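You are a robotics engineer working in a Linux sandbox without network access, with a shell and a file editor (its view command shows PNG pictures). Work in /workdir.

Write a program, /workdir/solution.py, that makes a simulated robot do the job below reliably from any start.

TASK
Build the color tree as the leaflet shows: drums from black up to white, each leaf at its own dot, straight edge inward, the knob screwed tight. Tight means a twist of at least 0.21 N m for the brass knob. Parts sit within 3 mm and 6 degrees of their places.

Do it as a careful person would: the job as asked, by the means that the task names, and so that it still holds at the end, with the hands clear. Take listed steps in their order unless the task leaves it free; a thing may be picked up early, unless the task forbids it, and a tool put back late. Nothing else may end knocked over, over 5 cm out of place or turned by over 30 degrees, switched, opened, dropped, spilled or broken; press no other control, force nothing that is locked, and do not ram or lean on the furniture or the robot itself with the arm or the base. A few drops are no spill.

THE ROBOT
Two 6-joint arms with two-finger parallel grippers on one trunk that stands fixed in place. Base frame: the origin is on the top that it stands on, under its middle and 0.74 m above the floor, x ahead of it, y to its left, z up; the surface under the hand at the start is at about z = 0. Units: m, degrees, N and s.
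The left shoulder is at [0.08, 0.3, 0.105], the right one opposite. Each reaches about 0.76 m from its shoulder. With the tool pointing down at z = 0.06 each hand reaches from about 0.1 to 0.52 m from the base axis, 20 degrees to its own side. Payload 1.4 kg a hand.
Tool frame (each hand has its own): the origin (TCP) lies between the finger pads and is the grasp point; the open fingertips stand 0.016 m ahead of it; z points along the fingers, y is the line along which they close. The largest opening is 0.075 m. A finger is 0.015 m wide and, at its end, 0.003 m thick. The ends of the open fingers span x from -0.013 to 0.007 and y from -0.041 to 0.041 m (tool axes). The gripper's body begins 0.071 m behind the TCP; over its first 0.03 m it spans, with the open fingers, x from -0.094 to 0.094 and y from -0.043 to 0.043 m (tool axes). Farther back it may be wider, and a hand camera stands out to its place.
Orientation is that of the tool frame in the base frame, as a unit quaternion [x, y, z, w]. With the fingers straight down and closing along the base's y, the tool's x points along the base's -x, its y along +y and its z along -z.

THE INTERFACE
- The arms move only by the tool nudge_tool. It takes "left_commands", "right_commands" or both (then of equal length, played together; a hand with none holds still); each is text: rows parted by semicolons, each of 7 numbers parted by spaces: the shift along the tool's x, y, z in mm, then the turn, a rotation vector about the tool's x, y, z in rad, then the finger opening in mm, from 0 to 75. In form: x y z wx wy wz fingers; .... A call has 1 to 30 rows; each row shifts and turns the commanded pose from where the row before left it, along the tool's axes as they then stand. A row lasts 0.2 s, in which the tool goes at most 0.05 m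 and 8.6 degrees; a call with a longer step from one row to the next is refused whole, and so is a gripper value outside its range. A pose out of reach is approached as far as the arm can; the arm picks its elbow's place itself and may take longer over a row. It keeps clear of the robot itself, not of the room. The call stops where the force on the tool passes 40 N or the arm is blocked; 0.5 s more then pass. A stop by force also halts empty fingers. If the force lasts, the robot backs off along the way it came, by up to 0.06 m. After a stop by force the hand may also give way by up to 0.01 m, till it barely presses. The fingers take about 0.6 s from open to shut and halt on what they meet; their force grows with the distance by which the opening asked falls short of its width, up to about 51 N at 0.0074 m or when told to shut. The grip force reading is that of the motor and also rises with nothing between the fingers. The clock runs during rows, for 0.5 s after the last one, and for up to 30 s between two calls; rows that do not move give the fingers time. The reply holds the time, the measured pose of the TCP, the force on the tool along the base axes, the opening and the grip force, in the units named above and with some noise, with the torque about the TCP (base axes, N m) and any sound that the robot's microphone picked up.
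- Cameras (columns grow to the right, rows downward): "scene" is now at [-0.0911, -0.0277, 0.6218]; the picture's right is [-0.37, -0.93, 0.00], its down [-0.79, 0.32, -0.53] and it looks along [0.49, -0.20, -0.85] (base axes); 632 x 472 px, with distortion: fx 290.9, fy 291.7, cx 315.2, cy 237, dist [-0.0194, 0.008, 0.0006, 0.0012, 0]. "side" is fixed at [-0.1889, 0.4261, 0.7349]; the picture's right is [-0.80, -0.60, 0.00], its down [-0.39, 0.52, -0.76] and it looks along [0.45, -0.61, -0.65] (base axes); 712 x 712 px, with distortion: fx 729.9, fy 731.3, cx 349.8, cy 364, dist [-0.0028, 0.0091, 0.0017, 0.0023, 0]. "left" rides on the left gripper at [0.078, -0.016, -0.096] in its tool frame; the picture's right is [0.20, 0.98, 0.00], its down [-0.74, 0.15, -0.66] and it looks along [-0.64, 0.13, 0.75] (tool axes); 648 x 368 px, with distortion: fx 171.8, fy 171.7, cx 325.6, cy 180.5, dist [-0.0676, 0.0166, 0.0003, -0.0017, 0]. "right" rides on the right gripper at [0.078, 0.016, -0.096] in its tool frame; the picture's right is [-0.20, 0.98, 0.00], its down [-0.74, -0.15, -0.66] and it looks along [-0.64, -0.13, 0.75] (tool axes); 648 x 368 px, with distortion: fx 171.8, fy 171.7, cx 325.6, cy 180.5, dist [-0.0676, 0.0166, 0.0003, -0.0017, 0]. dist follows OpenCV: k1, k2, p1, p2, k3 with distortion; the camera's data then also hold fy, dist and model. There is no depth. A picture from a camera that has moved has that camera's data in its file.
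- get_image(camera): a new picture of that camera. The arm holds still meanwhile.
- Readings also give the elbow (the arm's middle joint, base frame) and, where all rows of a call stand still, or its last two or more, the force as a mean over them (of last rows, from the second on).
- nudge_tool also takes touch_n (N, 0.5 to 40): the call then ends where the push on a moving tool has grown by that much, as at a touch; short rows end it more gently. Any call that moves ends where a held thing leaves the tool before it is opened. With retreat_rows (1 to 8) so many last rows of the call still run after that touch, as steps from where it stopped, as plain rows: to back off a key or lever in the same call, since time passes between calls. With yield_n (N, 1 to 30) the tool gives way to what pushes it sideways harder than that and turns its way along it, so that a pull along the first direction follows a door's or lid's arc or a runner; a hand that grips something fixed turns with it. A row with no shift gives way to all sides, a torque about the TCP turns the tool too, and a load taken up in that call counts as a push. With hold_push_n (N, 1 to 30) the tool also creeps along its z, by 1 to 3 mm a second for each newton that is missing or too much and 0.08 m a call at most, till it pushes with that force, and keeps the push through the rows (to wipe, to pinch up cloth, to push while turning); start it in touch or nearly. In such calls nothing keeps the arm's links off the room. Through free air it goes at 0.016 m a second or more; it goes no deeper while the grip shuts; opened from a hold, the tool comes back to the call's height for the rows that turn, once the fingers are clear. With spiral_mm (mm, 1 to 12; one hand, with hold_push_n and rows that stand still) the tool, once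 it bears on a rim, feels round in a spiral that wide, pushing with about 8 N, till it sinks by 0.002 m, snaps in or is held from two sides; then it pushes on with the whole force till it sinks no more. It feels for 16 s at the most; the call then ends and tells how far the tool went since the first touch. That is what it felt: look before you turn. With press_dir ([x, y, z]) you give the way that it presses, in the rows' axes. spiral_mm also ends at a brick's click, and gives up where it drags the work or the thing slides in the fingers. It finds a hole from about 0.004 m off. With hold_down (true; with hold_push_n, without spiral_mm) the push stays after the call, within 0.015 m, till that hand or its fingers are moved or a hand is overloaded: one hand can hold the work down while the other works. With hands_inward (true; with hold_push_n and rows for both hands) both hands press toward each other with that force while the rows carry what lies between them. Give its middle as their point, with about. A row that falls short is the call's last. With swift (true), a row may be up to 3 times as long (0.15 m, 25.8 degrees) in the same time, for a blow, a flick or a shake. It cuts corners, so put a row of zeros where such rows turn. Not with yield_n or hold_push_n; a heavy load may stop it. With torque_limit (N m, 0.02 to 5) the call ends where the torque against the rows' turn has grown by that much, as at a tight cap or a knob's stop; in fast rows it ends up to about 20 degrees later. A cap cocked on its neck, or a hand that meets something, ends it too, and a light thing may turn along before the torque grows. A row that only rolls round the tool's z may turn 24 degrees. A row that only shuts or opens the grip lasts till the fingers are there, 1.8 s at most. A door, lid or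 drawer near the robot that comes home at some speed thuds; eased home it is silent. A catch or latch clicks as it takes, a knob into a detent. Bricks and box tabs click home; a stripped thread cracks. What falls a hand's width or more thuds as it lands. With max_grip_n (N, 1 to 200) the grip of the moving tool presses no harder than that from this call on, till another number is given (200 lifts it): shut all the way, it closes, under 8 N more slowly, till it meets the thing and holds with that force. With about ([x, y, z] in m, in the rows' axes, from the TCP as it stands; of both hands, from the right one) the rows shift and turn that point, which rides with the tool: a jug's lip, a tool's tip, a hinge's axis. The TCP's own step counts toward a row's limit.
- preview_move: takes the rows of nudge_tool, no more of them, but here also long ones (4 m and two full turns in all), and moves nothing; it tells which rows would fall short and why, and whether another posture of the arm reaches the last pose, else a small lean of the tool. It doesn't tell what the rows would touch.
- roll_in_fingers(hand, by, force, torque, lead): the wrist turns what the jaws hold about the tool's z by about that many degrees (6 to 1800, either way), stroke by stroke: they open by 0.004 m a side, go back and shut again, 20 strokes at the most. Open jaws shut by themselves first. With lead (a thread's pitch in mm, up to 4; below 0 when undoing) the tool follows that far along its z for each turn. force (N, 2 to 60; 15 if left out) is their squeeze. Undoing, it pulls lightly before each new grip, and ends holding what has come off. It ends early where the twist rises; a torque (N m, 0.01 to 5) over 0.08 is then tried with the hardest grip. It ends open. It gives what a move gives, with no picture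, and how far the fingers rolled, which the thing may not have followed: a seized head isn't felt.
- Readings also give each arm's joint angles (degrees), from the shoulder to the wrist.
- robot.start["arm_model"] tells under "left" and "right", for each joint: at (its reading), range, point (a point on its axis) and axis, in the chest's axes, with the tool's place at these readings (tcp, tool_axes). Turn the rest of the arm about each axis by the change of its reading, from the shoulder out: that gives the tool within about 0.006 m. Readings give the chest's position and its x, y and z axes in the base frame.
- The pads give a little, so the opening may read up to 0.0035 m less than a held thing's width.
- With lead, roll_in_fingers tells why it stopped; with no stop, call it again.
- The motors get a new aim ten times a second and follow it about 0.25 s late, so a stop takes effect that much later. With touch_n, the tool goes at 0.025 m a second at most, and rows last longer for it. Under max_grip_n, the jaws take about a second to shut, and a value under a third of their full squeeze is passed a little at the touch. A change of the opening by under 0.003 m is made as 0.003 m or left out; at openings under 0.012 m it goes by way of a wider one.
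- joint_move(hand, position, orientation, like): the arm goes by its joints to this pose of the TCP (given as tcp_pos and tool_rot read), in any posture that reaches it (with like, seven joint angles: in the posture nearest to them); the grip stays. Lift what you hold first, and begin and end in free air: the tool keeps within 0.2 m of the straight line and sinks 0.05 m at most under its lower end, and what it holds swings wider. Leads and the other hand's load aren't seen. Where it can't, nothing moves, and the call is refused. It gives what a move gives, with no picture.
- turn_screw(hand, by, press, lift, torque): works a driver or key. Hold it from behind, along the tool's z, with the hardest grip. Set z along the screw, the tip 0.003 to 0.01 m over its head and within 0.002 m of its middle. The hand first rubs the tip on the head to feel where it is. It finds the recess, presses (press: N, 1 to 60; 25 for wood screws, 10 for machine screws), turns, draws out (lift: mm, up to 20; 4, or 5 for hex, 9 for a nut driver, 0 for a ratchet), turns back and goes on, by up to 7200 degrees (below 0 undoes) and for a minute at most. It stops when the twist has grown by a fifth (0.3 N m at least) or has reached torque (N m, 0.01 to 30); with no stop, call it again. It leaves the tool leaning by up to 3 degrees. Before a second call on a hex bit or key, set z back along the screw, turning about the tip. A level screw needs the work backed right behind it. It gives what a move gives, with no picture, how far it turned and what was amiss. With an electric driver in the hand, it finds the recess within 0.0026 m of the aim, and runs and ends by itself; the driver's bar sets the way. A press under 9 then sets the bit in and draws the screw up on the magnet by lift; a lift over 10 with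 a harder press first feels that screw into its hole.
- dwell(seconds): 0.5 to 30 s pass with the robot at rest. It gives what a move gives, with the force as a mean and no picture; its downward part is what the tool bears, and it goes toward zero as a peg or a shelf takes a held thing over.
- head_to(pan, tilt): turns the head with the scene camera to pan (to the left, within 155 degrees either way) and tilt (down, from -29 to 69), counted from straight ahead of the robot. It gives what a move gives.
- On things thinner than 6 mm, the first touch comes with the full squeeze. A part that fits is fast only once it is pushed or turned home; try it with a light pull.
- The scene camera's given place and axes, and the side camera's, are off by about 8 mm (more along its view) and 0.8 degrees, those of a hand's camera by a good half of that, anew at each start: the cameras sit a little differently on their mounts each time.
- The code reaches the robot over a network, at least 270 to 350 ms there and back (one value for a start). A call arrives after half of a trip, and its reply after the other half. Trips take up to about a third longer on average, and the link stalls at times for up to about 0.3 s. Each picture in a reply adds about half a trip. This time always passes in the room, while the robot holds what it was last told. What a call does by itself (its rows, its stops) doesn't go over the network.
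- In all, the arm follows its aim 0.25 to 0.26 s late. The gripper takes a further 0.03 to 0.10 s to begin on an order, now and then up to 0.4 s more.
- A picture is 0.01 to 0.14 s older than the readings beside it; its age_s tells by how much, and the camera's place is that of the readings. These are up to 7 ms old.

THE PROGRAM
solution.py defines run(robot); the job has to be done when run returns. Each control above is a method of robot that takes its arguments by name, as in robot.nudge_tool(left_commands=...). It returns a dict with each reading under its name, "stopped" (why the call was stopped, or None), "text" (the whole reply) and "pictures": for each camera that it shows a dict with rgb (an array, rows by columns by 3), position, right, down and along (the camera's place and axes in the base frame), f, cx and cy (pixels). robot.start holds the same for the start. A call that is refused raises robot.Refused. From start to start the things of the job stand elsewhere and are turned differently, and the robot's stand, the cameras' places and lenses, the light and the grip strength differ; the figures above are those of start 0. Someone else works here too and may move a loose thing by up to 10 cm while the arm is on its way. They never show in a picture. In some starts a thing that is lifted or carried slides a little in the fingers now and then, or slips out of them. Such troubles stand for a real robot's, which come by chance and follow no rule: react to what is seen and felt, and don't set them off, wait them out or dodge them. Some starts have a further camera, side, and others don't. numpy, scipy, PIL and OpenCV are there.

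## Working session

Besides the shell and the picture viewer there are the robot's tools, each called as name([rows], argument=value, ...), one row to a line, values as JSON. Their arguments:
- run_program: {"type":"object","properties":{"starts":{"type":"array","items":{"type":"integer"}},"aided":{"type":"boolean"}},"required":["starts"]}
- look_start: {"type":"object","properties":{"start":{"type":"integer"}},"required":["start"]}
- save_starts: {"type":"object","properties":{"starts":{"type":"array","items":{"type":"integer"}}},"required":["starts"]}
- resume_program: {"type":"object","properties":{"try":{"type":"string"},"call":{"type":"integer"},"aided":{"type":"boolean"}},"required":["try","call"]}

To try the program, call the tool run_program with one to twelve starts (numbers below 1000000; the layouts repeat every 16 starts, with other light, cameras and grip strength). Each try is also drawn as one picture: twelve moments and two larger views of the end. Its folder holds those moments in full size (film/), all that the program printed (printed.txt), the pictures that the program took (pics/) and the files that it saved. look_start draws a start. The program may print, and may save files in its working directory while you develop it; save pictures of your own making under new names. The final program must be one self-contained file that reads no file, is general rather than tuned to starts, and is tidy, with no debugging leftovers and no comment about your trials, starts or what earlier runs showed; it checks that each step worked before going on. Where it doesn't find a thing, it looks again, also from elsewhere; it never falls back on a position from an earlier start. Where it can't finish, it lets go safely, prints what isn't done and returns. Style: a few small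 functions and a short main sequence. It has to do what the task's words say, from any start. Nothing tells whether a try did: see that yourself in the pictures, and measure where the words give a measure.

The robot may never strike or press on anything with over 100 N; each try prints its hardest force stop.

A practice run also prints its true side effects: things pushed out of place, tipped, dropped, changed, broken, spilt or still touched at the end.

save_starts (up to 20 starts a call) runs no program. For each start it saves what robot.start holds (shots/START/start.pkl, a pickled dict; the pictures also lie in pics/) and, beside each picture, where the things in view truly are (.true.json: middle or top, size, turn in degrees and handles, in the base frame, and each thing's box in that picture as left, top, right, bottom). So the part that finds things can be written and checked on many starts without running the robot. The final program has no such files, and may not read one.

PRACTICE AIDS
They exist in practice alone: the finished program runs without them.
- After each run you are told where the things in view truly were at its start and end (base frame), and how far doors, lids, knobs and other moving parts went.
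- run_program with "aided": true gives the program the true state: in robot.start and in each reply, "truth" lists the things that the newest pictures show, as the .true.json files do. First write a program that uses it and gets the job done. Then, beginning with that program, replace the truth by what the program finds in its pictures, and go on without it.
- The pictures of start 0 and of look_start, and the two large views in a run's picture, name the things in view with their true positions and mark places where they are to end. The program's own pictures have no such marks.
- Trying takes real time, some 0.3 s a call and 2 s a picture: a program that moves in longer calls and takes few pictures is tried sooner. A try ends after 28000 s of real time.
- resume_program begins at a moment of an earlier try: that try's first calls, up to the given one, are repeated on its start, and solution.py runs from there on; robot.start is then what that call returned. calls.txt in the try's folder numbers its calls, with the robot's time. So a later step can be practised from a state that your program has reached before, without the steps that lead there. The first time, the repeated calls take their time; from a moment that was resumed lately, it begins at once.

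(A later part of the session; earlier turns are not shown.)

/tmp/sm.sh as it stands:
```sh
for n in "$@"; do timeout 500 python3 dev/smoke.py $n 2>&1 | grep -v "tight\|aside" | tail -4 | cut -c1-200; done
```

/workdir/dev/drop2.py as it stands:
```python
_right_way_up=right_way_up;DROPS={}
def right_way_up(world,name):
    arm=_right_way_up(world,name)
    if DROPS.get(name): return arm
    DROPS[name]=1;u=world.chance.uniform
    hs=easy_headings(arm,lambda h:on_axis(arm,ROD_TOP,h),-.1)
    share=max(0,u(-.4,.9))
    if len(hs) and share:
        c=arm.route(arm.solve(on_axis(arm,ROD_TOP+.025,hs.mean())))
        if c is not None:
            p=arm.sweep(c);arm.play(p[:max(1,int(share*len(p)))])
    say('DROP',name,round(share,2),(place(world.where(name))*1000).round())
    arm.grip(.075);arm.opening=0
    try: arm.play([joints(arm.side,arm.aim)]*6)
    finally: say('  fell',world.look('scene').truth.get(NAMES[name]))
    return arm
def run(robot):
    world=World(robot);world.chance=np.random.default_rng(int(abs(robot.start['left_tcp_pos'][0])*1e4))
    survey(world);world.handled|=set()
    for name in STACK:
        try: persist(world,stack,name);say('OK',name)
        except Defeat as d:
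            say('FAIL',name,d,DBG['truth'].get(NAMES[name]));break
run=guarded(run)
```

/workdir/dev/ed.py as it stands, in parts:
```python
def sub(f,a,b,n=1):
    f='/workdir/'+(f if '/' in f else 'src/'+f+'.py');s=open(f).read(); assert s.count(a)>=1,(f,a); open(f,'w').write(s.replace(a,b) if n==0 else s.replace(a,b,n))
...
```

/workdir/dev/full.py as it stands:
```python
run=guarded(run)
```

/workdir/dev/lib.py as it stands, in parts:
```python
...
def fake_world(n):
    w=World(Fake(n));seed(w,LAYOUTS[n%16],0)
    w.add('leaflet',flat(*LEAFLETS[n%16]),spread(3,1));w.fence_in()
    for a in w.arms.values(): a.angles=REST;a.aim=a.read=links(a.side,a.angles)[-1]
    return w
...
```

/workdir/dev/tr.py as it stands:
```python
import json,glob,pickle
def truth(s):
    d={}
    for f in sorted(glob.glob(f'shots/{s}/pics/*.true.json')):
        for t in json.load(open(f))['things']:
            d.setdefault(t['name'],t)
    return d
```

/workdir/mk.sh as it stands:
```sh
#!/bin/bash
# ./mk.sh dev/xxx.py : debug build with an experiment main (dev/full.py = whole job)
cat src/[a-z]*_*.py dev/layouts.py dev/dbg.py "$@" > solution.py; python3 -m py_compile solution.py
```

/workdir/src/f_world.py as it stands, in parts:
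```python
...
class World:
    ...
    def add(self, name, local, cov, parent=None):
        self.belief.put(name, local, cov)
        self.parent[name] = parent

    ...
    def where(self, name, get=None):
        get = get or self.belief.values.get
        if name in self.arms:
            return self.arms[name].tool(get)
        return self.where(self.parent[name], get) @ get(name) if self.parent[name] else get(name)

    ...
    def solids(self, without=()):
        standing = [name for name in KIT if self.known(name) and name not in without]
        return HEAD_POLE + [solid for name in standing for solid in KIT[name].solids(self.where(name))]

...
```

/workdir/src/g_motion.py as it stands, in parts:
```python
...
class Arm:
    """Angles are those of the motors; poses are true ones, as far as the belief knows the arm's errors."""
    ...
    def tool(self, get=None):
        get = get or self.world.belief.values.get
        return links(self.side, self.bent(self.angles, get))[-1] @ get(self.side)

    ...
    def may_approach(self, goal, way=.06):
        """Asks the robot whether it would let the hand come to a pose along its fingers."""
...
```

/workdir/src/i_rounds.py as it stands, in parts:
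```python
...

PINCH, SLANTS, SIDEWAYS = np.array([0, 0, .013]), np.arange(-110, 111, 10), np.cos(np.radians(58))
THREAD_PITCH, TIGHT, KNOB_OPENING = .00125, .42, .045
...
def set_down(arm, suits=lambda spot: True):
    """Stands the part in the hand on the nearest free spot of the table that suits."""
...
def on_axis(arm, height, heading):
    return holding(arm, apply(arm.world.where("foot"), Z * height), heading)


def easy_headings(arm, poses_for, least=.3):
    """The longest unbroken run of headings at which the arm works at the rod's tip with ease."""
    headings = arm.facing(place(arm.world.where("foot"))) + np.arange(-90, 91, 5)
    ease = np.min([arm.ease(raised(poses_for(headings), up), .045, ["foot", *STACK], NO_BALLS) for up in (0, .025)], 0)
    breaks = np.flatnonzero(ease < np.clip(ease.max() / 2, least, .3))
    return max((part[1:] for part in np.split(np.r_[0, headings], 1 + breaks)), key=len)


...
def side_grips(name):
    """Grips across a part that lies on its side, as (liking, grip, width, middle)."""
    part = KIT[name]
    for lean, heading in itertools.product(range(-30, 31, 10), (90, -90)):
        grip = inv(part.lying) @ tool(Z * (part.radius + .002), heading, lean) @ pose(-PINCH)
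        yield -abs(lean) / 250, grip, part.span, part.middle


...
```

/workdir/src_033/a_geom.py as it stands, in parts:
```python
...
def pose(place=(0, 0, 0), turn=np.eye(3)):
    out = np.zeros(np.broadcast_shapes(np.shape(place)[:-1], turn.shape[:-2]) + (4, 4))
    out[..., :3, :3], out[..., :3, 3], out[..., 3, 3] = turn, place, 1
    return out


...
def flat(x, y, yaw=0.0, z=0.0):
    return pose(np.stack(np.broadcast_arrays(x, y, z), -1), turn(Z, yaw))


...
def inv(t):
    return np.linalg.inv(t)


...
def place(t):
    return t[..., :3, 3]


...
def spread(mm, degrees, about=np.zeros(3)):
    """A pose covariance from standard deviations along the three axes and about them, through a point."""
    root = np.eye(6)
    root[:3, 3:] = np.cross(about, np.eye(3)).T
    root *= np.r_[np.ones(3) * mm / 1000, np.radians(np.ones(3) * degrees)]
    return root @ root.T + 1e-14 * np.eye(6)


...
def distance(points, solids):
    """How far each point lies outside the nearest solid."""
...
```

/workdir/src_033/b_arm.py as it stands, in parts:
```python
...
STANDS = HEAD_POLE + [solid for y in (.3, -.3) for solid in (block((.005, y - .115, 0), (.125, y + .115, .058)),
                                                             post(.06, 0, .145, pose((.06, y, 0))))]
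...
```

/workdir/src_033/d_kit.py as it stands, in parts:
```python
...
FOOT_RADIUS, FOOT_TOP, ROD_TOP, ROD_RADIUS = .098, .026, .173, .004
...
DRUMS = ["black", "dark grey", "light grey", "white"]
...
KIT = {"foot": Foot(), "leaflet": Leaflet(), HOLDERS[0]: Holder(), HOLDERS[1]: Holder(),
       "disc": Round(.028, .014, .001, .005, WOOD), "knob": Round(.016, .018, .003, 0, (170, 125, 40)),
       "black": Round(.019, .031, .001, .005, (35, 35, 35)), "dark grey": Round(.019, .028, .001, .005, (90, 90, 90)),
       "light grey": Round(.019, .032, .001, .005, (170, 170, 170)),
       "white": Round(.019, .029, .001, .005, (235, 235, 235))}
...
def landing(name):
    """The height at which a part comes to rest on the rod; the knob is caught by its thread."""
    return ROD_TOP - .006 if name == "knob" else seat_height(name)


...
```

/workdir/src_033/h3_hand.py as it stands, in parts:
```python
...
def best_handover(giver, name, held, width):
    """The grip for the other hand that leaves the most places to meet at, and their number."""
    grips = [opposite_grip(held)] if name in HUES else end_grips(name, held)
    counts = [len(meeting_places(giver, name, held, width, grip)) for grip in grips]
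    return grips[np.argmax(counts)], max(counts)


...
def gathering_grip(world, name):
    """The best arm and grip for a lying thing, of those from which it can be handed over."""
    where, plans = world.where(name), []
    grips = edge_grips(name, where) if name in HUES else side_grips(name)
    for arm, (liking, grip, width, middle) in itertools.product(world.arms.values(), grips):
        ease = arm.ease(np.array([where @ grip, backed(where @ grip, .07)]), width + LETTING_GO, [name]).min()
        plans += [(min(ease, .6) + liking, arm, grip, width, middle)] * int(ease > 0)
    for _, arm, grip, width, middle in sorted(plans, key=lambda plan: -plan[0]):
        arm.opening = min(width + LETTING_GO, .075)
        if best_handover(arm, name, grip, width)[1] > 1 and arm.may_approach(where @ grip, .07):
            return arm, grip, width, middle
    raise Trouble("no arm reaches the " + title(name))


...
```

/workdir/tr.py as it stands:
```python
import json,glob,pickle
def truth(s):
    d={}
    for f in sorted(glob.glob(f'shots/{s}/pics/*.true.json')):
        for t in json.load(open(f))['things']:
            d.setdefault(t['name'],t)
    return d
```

```bash
cd /workdir/dev && python3 - <<'E'
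from ed import *
sub('i_rounds.py','''    """Grips across a part that lies on its side, as (liking, grip, width, middle)."""
    part = KIT[name]
    for lean, heading in itertools.product(range(-30, 31, 10), (90, -90)):
        grip = inv(part.lying) @ tool(Z * (part.radius + .002), heading, lean) @ pose(-PINCH)
        yield -abs(lean) / 250, grip, part.span, part.middle
''','''    """Grips across a lying part, as (liking, grip, width, middle); slanted ones can stand it up again."""
    part = KIT[name]
    for lean, heading in itertools.product(range(-55, 56, 10), (90, -90)):
        grip = inv(part.lying) @ tool(Z * (part.radius + .002), heading, lean) @ pose(-PINCH)
        yield abs(lean) / 150, grip, part.span, part.middle
''')
sub('h3_hand.py','''    """The best arm and grip for a lying thing, of those from which it can be handed over."""''','''    """The best arm and grip for a lying thing, of those from which it can be stood up or handed over."""''')
sub('h3_hand.py','''        if best_handover(arm, name, grip, width)[1] > 1 and arm.may_approach(where @ grip, .07):
''','''        useful = name in DRUMS and abs(grip[2, 2]) > SIDEWAYS or best_handover(arm, name, grip, width)[1] > 1
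        if useful and arm.may_approach(where @ grip, .07):
''')
E
cat ed.py; cat smoke.py | head -120; cat t85.py
```

```text
def sub(f,a,b,n=1):
    f='/workdir/'+(f if '/' in f else 'src/'+f+'.py');s=open(f).read(); assert s.count(a)>=1,(f,a); open(f,'w').write(s.replace(a,b) if n==0 else s.replace(a,b,n))
def between(f,a,b,new):
    f='/workdir/'+(f if '/' in f else 'src/'+f+'.py');s=open(f).read();i=s.index(a);j=s.index(b,i+1) if b else len(s);open(f,'w').write(s[:i]+new+s[j:])
"""kinematic fake robot: runs the whole program with perfect perception, to catch plain bugs.  smoke.py LAYOUT..."""
from lib import *
class Rob:
    class Refused(Exception): pass
    def __init__(s,n):
        s.start=pickle.load(open(f'/workdir/shots/{n}/start.pkl','rb'));s.t=0;s.strokes=0
        s.pose={h:read_pose(s.start,h) for h in SIDE};s.w={h:.075 for h in SIDE}
        s.mount={h:inv(s.pose[h])@View(s.start['pictures'][h]).given for h in SIDE}
    def reply(s,stopped=None):
        r=dict(stopped=stopped,text='',time_s=s.t)
        for h in SIDE:
            r|={h+'_tcp_pos':place(s.pose[h]),h+'_tool_rot':Rotation.from_matrix(s.pose[h][:3,:3]).as_quat(),h+'_gripper_width':s.w[h],h+'_contact_force':[0,0,0],h+'_moment':[0,0,.5*(W[0].wound>2100 and 0<s.w[h]<.04)],h+'_grip_force':0}
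        return r
    def nudge_tool(s,left_commands=None,right_commands=None,torque_limit=None,**k):
        h='left' if left_commands else 'right';rows=np.array([[float(x) for x in r.split()] for r in (left_commands or right_commands).split(';')])
        assert len(rows)<=30 and length(rows[:,:3]).max()<=50 and length(rows[:,3:6]).max()<=np.radians(8.6) and rows[:,6].min()>=0 and rows[:,6].max()<=75,(length(rows[:,:3]).max(),length(rows[:,3:6]).max())
        stopped=None
        if torque_limit:
            s.strokes+=1
            if s.strokes>5: rows=rows[:2];stopped='torque grew'
        for r in rows: s.pose[h]=s.pose[h]@motion(np.r_[r[:3]/1000,r[3:6]]);s.t+=.2
        s.t+=1
        if rows[-1,6]>0: s.w[h]=rows[-1,6]/1000;s.shut=getattr(s,'shut',{})|{h:False}
        elif not s.shut.get(h):
            s.shut[h]=True;w=W[0];tip=place(w.arms[h].tool())
            c={n:length(apply(w.where(n),Z*KIT[n].height/2)-tip) for n in STACK if w.known(n)}|{'rod':length(apply(w.where('foot'),Z*(ROD_TOP-.005))-tip)-(.0 if s.w[h]<.031 and s.w[h]>.029 else -1)}
            n=min(c,key=c.get);s.w[h]=.003 if min(abs(s.w[h]-Leaf.opening),abs(s.w[h]-.02))<1e-4 else .008 if n=='rod' else 2*KIT[n].radius-.0015
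        return s.reply(stopped)
    def preview_move(s,**k): return dict(text='every row is in reach')
    def head_to(s,**k): return s.reply()
    def get_image(s,camera):
        p=dict(s.start['pictures'][camera])
        if camera in SIDE:
            T=s.pose[camera]@s.mount[camera];p|=dict(position=T[:3,3],right=T[:3,0],down=T[:3,1],along=T[:3,2])
        s.t+=.5
        return dict(pictures={camera:p})
W=[None];_init=World.__init__
def init(self,robot): W[0]=self;_init(self,robot)
World.__init__=init
def fit(view,outline,where,doubt,keep=4): return Fit(inv(view.pose)@where,inv(spread(.5,.3)),np.zeros(6),.6,50,30)
View.fit=fit
World.dots_differ=lambda *a:False
def debug_fit(*a): pass
def debug_end(*a): pass
def debug_look(world,view,reply): view.truth={};DBG['calls']+=1
for n in map(int,sys.argv[1:]):
    ref=Rob(n%16);w0=World(ref);seed(w0,LAYOUTS[n%16],0);w0.add('leaflet',flat(*LEAFLETS[n%16]),spread(3,1))
    if n>=16:
        rng=np.random.default_rng(n)
        for name in ['foot']*(n%3>0)+list(rng.choice(STACK,2,replace=False)):
            for _ in range(200):
                T=pose(turn(Z,rng.uniform(0,360))@X*rng.uniform(.05,.1))@w0.where(name)
                if distance(place(T)+.01*Z,w0.solids([name])+STANDS)>(FOOT_RADIUS if name=='foot' else KIT[name].radius)+.015: print('moved',name,place(w0.where(name))[:2].round(2),place(T)[:2].round(2));w0.belief.values[name]=T;break
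    def chances(world,view,name):
        if name in DRUMS: world.shade[name]=DRUMS.index(name)
        return w0.where(name)[None],np.ones(1)
    def hue_votes(world,view): return np.array([[h==k for k in HUES] for h in ['green','red','purple','yellow','blue','pink','orange','teal']],float)
    import lib;lib.__dict__.update(hole_mark=lambda *a:float(n%2 and next(ONCE,0)),chances=chances,hue_votes=hue_votes,debug_fit=debug_fit,debug_end=debug_end,debug_look=debug_look)
    ONCE=iter([1]);t=time.process_time();rob=Rob(n%16);DBG['calls']=0
    run(rob);open('/tmp/smoke_log.txt','w').write('\n'.join(DBG['log']));print('layout',n,'robot time',round(rob.t),'cpu',round(time.process_time()-t))
from lib import *
CASES=[('036_start136','black',(.224,-.229),-7),('036_start137','light grey',(.161,-.043),-97),('036_start138','dark grey',(.349,-.089),48),('036_start140','dark grey',(.223,-.072),41),('032_start114','light grey',(.104,-.178),55)]
def lost_views(run,name,xy):
    V=load_views(run)
    return V,[n for n,v in V.items() if name not in v['parent'] and n>12 and (t:=v['truth'].get(NAMES[name])) and length(np.subtract(t[:2],xy))<.01]
if __name__=='__main__':
  ims=[]
  for run,name,xy,_ in CASES[:4]:
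    V,ns=lost_views(run,name,xy);print(run,ns);row=[]
    for n in ns[:30]:
        w,view=restore(V[n]);c=np.array([[*xy,.019]])
        if not view.colours(c)[1][0] or w.hidden(view,c)[0]: continue
        uv=view.pixels(apply(inv(view.pose),c))[0]
        im=cv2.getRectSubPix(V[n]['picture']['rgb'][...,::-1].copy(),(70,70),tuple(map(float,uv)))
        im=cv2.resize(im,None,fx=2.6,fy=2.6,interpolation=cv2.INTER_CUBIC);cv2.putText(im,f'{n} {view.camera}',(4,14),0,.5,(0,255,255),1);row.append(im)
    ims+=(row+[row[0]*0]*8)[:8]
  sheet(ims,8)Traceback (most recent call last):
  File "<stdin>", line 2, in <module>
  File "/workdir/dev/ed.py", line 2, in sub
    f='/workdir/'+(f if '/' in f else 'src/'+f+'.py');s=open(f).read(); assert s.count(a)>=1,(f,a); open(f,'w').write(s.replace(a,b) if n==0 else s.replace(a,b,n))
                                                        ~~~~^^^
FileNotFoundError: [Errno 2] No such file or directory: '/workdir/src/i_rounds.py.py'
```

```bash
cd /workdir/dev && python3 - <<'E'
from ed import *
sub('i_rounds','''    """Grips across a part that lies on its side, as (liking, grip, width, middle)."""
    part = KIT[name]
    for lean, heading in itertools.product(range(-30, 31, 10), (90, -90)):
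        grip = inv(part.lying) @ tool(Z * (part.radius + .002), heading, lean) @ pose(-PINCH)
        yield -abs(lean) / 250, grip, part.span, part.middle
''','''    """Grips across a lying part, as (liking, grip, width, middle); slanted ones can stand it up again."""
    part = KIT[name]
    for lean, heading in itertools.product(range(-55, 56, 10), (90, -90)):
        grip = inv(part.lying) @ tool(Z * (part.radius + .002), heading, lean) @ pose(-PINCH)
        yield abs(lean) / 150, grip, part.span, part.middle
''')
sub('h3_hand','''    """The best arm and grip for a lying thing, of those from which it can be handed over."""''','''    """The best arm and grip for a lying thing, of those from which it can be stood up or handed over."""''')
sub('h3_hand','''        if best_handover(arm, name, grip, width)[1] > 1 and arm.may_approach(where @ grip, .07):
''','''        useful = name in DRUMS and abs(grip[2, 2]) > SIDEWAYS or best_handover(arm, name, grip, width)[1] > 1
        if useful and arm.may_approach(where @ grip, .07):
''')
E
cat lib.py | head -60; ls; cat t84.py 2>/dev/null | head -50
```

```text
import sys,glob,pickle,json
sys.path.insert(0,'/workdir/dev')
for _f in sorted(glob.glob('/workdir/src/[a-z]*_*.py')): exec(compile(open(_f).read(),_f,'exec'))
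for _f in ('layouts','dbg'): exec(compile(open(f'/workdir/dev/{_f}.py').read(),_f+'.py','exec'))
np.set_printoptions(precision=2,suppress=True,linewidth=200)
from tr import truth
def draw(view,fits,size=(175,125),sc=4,txt=''):
    v=cv2.resize(view.rgb[...,::-1].clip(0,255).astype(np.uint8),None,fx=sc,fy=sc,interpolation=cv2.INTER_CUBIC)
    m=cv2.resize(view.free,None,fx=sc,fy=sc)<.5;v[m]=v[m]*.7+[60,0,0]
    fits=[f for f in fits if hasattr(f,'uv')]
    for f in fits:
        for u,w in zip(f.uv,f.agree): cv2.circle(v,tuple(((u+.5)*sc-.5).round().astype(int).clip(-9999,9999)),1,(0,255,0) if w>.35 else (0,0,255),-1)
    c=np.clip(np.median(fits[0].uv,0),0,view.rgb.shape[1::-1])*sc if fits else np.array(v.shape[1::-1])/2
    v=cv2.getRectSubPix(v,(size[0]*sc,size[1]*sc),tuple(map(float,c.round())))
    cv2.putText(v,txt,(4,14),0,.5,(0,255,255),1)
    return v
def sheet(ims,cols,f='v/a.png',sc=1):
    ims=list(ims)+[ims[0]*0]*(-len(ims)%cols)
    m=np.vstack([np.hstack(ims[i:i+cols]) for i in range(0,len(ims),cols)])
    cv2.imwrite(f,cv2.resize(m,None,fx=sc,fy=sc,interpolation=cv2.INTER_AREA))
def tcp_of(rd,h): return pose(rd[h+'_tcp_pos'],Rotation.from_quat(rd[h+'_tool_rot']).as_matrix())
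def adjoint(t):
    out = np.kron(np.eye(2), t[:3, :3])
    out[:3, 3:] = np.cross(t[:3, 3], t[:3, :3].T).T
    return out

class Fake:
    """kinematic stand-in"""
    def __init__(s,n): s.start=pickle.load(open(f'/workdir/shots/{n}/start.pkl','rb'))
def fake_world(n):
    w=World(Fake(n));seed(w,LAYOUTS[n%16],0)
    w.add('leaflet',flat(*LEAFLETS[n%16]),spread(3,1));w.fence_in()
    for a in w.arms.values(): a.angles=REST;a.aim=a.read=links(a.side,a.angles)[-1]
    return w
class Views(dict):
    def __getitem__(s,n):
        v=dict.__getitem__(s,n)
        return dict(v,picture=dict(v['picture'],rgb=cv2.imread(s.files[n-1])[...,::-1].copy()))
def load_views(run):
    V=Views({v['n']:v for v in pickle.load(open(f'/workdir/runs/{run}/views.pkl','rb'))})
    V.files=sorted([f for f in glob.glob(f'/workdir/runs/{run}/pics/*.png') if '/000_' not in f],key=lambda f:int(f.split('/')[-1].split('_')[0]))
    return V
def fit_tiles(run,ids):
    out=[]
    for i in ids:
        m=cv2.imread(f'/workdir/runs/{run}/fits{i//20:02d}.jpg');r,c=divmod(i%20,5);out.append(m[r*300:r*300+300,c*300:c*300+300])
    return out
def crop(v,box=None,sc=1,g=1):
    im=v['picture']['rgb'][...,::-1]
    if box: im=im[box[1]:box[3],box[0]:box[2]]
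    im=cv2.resize((255*(im/255)**g).astype(np.uint8),None,fx=sc,fy=sc,interpolation=cv2.INTER_CUBIC)
    cv2.putText(im,str(v['n']),(4,14),0,.5,(0,255,255),1)
    return im
def restore(v):
    w=fake_world(1);w.belief.values=dict(v['values']);w.parent=dict(v['parent']);w.belief.cov=v['cov'].astype(float);w.belief.rows=v['rows']
    for s,a in w.arms.items(): a.angles=v['angles'][s];a.width=v['width'][s]
    view=View(v['picture']);view.camera=v['camera']
    if view.camera!='scene': w.arms[view.camera].mask(view)
    view.pose=w.where(view.camera+' eye');view.white=np.median(view.tones(pose(w.open_spots(view,.03)),[np.zeros(3)]) if len(w.open_spots(view,.03)) else view.tone,(0,1));return w,view
base.py
cam.py
dbg.py
drop.py
drop2.py
e1.py
e2.py
e27.py
e3.py
e4.py
e5.py
ed.py
fit.py
flip.py
full.py
k.py
kin.py
layouts.py
lib.py
m.py
mk_truth.py
probe.py
sel.sh
smoke.py
sv.py
t1.py
t10.py
t11.py
t12.py
t13.py
t14.py
t15.py
t16.py
t17.py
t18.py
t19.py
t2.py
t20.py
t21.py
t22.py
t23.py
t24.py
t25.py
t26.py
t27.py
t28.py
t29.py
t3.py
t30.py
t31.py
t32.py
t33.py
t34.py
t35.py
t36.py
t37.py
t38.py
t39.py
t4.py
t40.py
t41.py
t42.py
t43.py
t44.py
t45.py
t46.py
t47.py
t48.py
t49.py
t5.py
t50.py
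t51.py
t52.py
t53.py
t54.py
t55.py
t56.py
t57.py
t58.py
t59.py
t6.py
t60.py
t61.py
t62.py
t63.py
t64.py
t65.py
t66.py
t67.py
t68.py
t69.py
t7.py
t70.py
t71.py
t72.py
t73.py
t74.py
t75.py
t76.py
t77.py
t78.py
t79.py
t8.py
t80.py
t81.py
t82.py
t83.py
t84.py
t85.py
t86.py
t87.py
t9.py
tr.py
x0.py
x1.py
x2.py
x20.py
x3.py
x4.py
x5.py
x6.py
x9.py
from lib import *
V=load_views('032_start114');ims=[]
part=KIT['light grey']
for n in (35,37,43,44):
    w,view=restore(V[n])
    spots = pose(w.open_spots(view, .004, part.radius))
    inner, outer = (view.tones(spots, ring(Z * part.radius, way * part.radius, 12)[:, :3]) for way in (.5, 1.9))
    contrast = np.percentile(length(inner.mean(1, keepdims=True) - outer), 25, axis=1) - .5 * scatter(outer)
    o=np.argsort(-contrast);sp=place(spots)[o];c=contrast[o]
    print(n,'true',c[length(sp-[.104,-.178,0])<.01].max().round(2))
    im=V[n]['picture']['rgb'][...,::-1].copy()
    for k in range(14):
        print('  ',sp[0][:2].round(3),c[0].round(2),end='');uv=view.pixels(apply(inv(view.pose),sp[0]+.019*Z));cv2.circle(im,tuple(uv.round().astype(int)),12,(0,0,255),1)
        k=length(sp-sp[0])>.03;sp=sp[k];c=c[k]
    print();ims.append(cv2.resize(im,(640,440)))
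sheet(ims,2)
```

```bash
cd /workdir && cat > dev/t88.py <<'E'
from lib import *
Arm.may_approach=lambda *a,**k:True
rng=np.random.default_rng(0);res=[]
for lay in range(16):
  for k in range(4):
    w=fake_world(lay);name=DRUMS[k]
    for d in DRUMS[:k]: w.add(d,pose(Z*landing(d)),spread(1,1),'foot')
    for _ in range(200):
        sp=place(w.where(name))+np.r_[rng.normal(size=2)*.04,0]
        if distance(sp+.019*Z,w.solids([name])+STANDS)>.025: break
    w.add(name,flat(*sp[:2],rng.uniform(0,180))@KIT[name].lying,spread(1,1))
    t=time.process_time()
    try:
        arm,grip,width,mid=gathering_grip(w,name)
        w.add(name,inv(grip),spread(1,1),arm.side)
        if w.belief.values[name][2,2]>SIDEWAYS: w.belief.values[name]=w.belief.values[name]@KIT[name].flipped
        direct=w.belief.values[name][2,2]<-SIDEWAYS
        n=len(easy_headings(arm,lambda h:on_axis(arm,ROD_TOP,h),-.1)) if direct else -1
        print(lay,name,sp[:2].round(2),arm.side,round(np.degrees(np.arcsin(abs(grip[2,2])))),n,round(time.process_time()-t,1))
    except Trouble as e: print(lay,name,sp[:2].round(2),e,round(time.process_time()-t,1))
E
python3 dev/t88.py 2>&1 | head -70
```

```text
0 black [ 0.27 -0.35] right 25 -1 4.3
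0 dark grey [0.13 0.04] left 35 0 4.5
0 light grey [ 0.22 -0.47] right 25 -1 4.5
0 white [ 0.2  -0.05] left 35 0 0.2
1 black [ 0.25 -0.11] left 45 0 0.2
1 dark grey [0.28 0.17] left 35 0 0.2
1 light grey [ 0.18 -0.22] right 15 -1 5.3
1 white [0.15 0.1 ] left 35 27 0.2
2 black [ 0.16 -0.17] no arm reaches the black drum 0.1
2 dark grey [0.19 0.11] right 45 0 0.1
2 light grey [ 0.21 -0.28] left 45 0 0.2
2 white [ 0.26 -0.09] left 45 0 0.1
3 black [ 0.07 -0.11] left 15 -1 9.6
3 dark grey [-0.03  0.16] left 15 -1 5.0
3 light grey [ 0.04 -0.15] no arm reaches the light grey drum 0.2
3 white [ 0.13 -0.04] right 15 -1 8.3
4 black [ 0.18 -0.24] right 35 25 0.1
4 dark grey [0.25 0.16] right 45 0 0.1
4 light grey [ 0.33 -0.18] right 5 -1 4.7
4 white [0.1  0.09] left 15 -1 9.5
5 black [ 0.29 -0.45] right 35 0 0.1
5 dark grey [0.12 0.03] left 35 0 0.1
5 light grey [ 0.16 -0.41] right 45 25 0.1
5 white [ 0.2  -0.19] left 45 0 0.1
6 black [ 0.12 -0.1 ] right 15 -1 8.9
6 dark grey [0.31 0.12] right 45 0 0.1
6 light grey [ 0.18 -0.19] left 45 0 0.2
6 white [0.14 0.12] right 45 0 0.2
7 black [ 0.3  -0.43] right 45 0 0.2
7 dark grey [0.2  0.09] left 35 23 0.2
7 light grey [ 0.28 -0.35] right 15 -1 4.3
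7 white [ 0.13 -0.04] left 45 17 0.1
8 black [ 0.2  -0.29] right 15 -1 4.1
8 dark grey [0.14 0.15] right 35 0 0.2
8 light grey [ 0.25 -0.39] right 15 -1 4.6
8 white [0.22 0.09] right 35 0 0.2
9 black [ 0.24 -0.27] left 35 0 4.6
9 dark grey [0.26 0.14] left 45 0 0.2
9 light grey [ 0.18 -0.24] left 45 0 0.2
9 white [0.15 0.03] right 35 27 0.2
10 black [ 0.24 -0.46] right 15 -1 4.4
10 dark grey [0.2  0.08] right 35 0 0.1
10 light grey [ 0.24 -0.6 ] right 45 0 0.1
10 white [ 0.09 -0.01] left 35 21 0.1
11 black [ 0.17 -0.06] left 45 0 0.1
11 dark grey [0.3  0.27] no arm reaches the dark grey drum 3.7
11 light grey [ 0.22 -0.22] left 45 0 0.1
11 white [0.2  0.18] left 35 25 0.1
12 black [ 0.22 -0.38] right 5 -1 4.5
12 dark grey [0.23 0.03] left 35 0 0.2
12 light grey [ 0.12 -0.49] right 35 0 0.2
12 white [ 0.18 -0.02] left 35 0 0.2
13 black [ 0.16 -0.22] no arm reaches the black drum 0.2
13 dark grey [0.1 0.1] left 15 -1 8.7
13 light grey [ 0.26 -0.28] right 45 23 0.1
13 white [0.28 0.2 ] right 45 0 0.1
14 black [ 0.22 -0.06] right 45 0 0.1
14 dark grey [0.2  0.34] no arm reaches the dark grey drum 0.1
14 light grey [ 0.25 -0.18] right 45 0 0.1
14 white [0.21 0.4 ] left 5 -1 4.0
15 black [-0.03 -0.25] no arm reaches the black drum 0.1
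15 dark grey [ 0.11 -0.03] right 35 0 0.1
15 light grey [ 0.08 -0.48] right 15 -1 4.6
15 white [ 0.08 -0.15] left 45 0 0.2
```

```bash
cd /workdir && cat > dev/t88.py <<'E'
from lib import *
Arm.may_approach=lambda *a,**k:True
class Done(Exception): pass
def travel(s,goal,settle=True): raise Done(place(goal).round(2))
Arm.travel=travel
rng=np.random.default_rng(0);res=[]
for lay in range(16):
  for k in range(4):
    w=fake_world(lay);name=DRUMS[k]
    for d in DRUMS[:k]: w.add(d,pose(Z*landing(d)),spread(1,1),'foot')
    for _ in range(200):
        sp=place(w.where(name))+np.r_[rng.normal(size=2)*.04,0]
        if distance(sp+.019*Z,w.solids([name])+STANDS)>.025: break
    w.add(name,flat(*sp[:2],rng.uniform(0,180))@KIT[name].lying,spread(1,1))
    t=time.process_time()
    try:
        arm,grip,width,mid=gathering_grip(w,name)
        w.add(name,inv(grip),spread(1,1),arm.side);arm.width=.038
        if w.belief.values[name][2,2]>SIDEWAYS: w.belief.values[name]=w.belief.values[name]@KIT[name].flipped
        direct=w.belief.values[name][2,2]<-SIDEWAYS
        if not direct: res.append('handover');continue
        n=len(easy_headings(arm,lambda h:on_axis(arm,ROD_TOP,h),-.1))
        if n: res.append('thread');continue
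        try: set_down(arm)
        except Done as d: res.append('setdown')
        except Trouble as e: res.append('stuck');print(lay,name,arm.side,round(np.degrees(np.arcsin(abs(grip[2,2])))),inv(w.belief.values[name])[2,0].round(2))
    except Trouble as e: res.append('noreach')
from collections import Counter;print(Counter(res))
E
python3 dev/t88.py 2>&1 | head -70
```

```text
0 dark grey left 35 0.82
0 white left 35 0.82
1 dark grey left 35 0.82
5 black right 35 0.82
5 dark grey left 35 0.82
8 dark grey right 35 0.82
8 white right 35 0.82
9 black left 35 0.82
10 dark grey right 35 0.82
12 dark grey left 35 0.82
12 light grey right 35 0.82
12 white left 35 0.82
15 dark grey right 35 0.82
Counter({'setdown': 19, 'handover': 17, 'stuck': 13, 'thread': 9, 'noreach': 6})
```

```bash
cd /workdir/dev && python3 - <<'E'
from ed import *
sub('i_rounds','''itertools.product(range(-55, 56, 10), (90, -90)):''','''itertools.product((0, 15, 25, 45, 55), (90, -90), (1, -1)):''')
sub('i_rounds','''    for lean, heading in itertools.product((0, 15''','''    for lean, heading, sign in itertools.product((0, 15''')
sub('i_rounds','''tool(Z * (part.radius + .002), heading, lean) @ pose(-PINCH)
        yield abs(lean) / 150,''','''tool(Z * (part.radius + .002), heading, sign * lean) @ pose(-PINCH)
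        yield lean / 150,''')
E
cd ..; python3 dev/t88.py 2>&1 | head -20
```

```text
Counter({'handover': 31, 'setdown': 22, 'noreach': 9, 'thread': 2})
```

```bash
cd /workdir/dev && python3 - <<'E'
from ed import *
sub('i_rounds','(0, 15, 25, 45, 55)','(0, 15, 25, 33, 45, 55)')
sub('i_rounds','np.cos(np.radians(58))','np.cos(np.radians(53))')
E
cd ..; python3 dev/t88.py 2>&1 | head -20; bash /tmp/sm.sh 2 5
```

```text
Counter({'handover': 35, 'setdown': 20, 'noreach': 7, 'thread': 2})
The colour tree is built.
layout 2 robot time 1720 cpu 54
Trouble: the knob does not go onto the rod
The colour tree is built.
layout 5 robot time 1865 cpu 53
```

```bash
cd /workdir && sed -i 's/share=max(0,u(-.4,.9))/share=max(0,u(-.2,.45))/' dev/drop2.py && ./mk.sh dev/drop2.py
```

```text
(no output)
```

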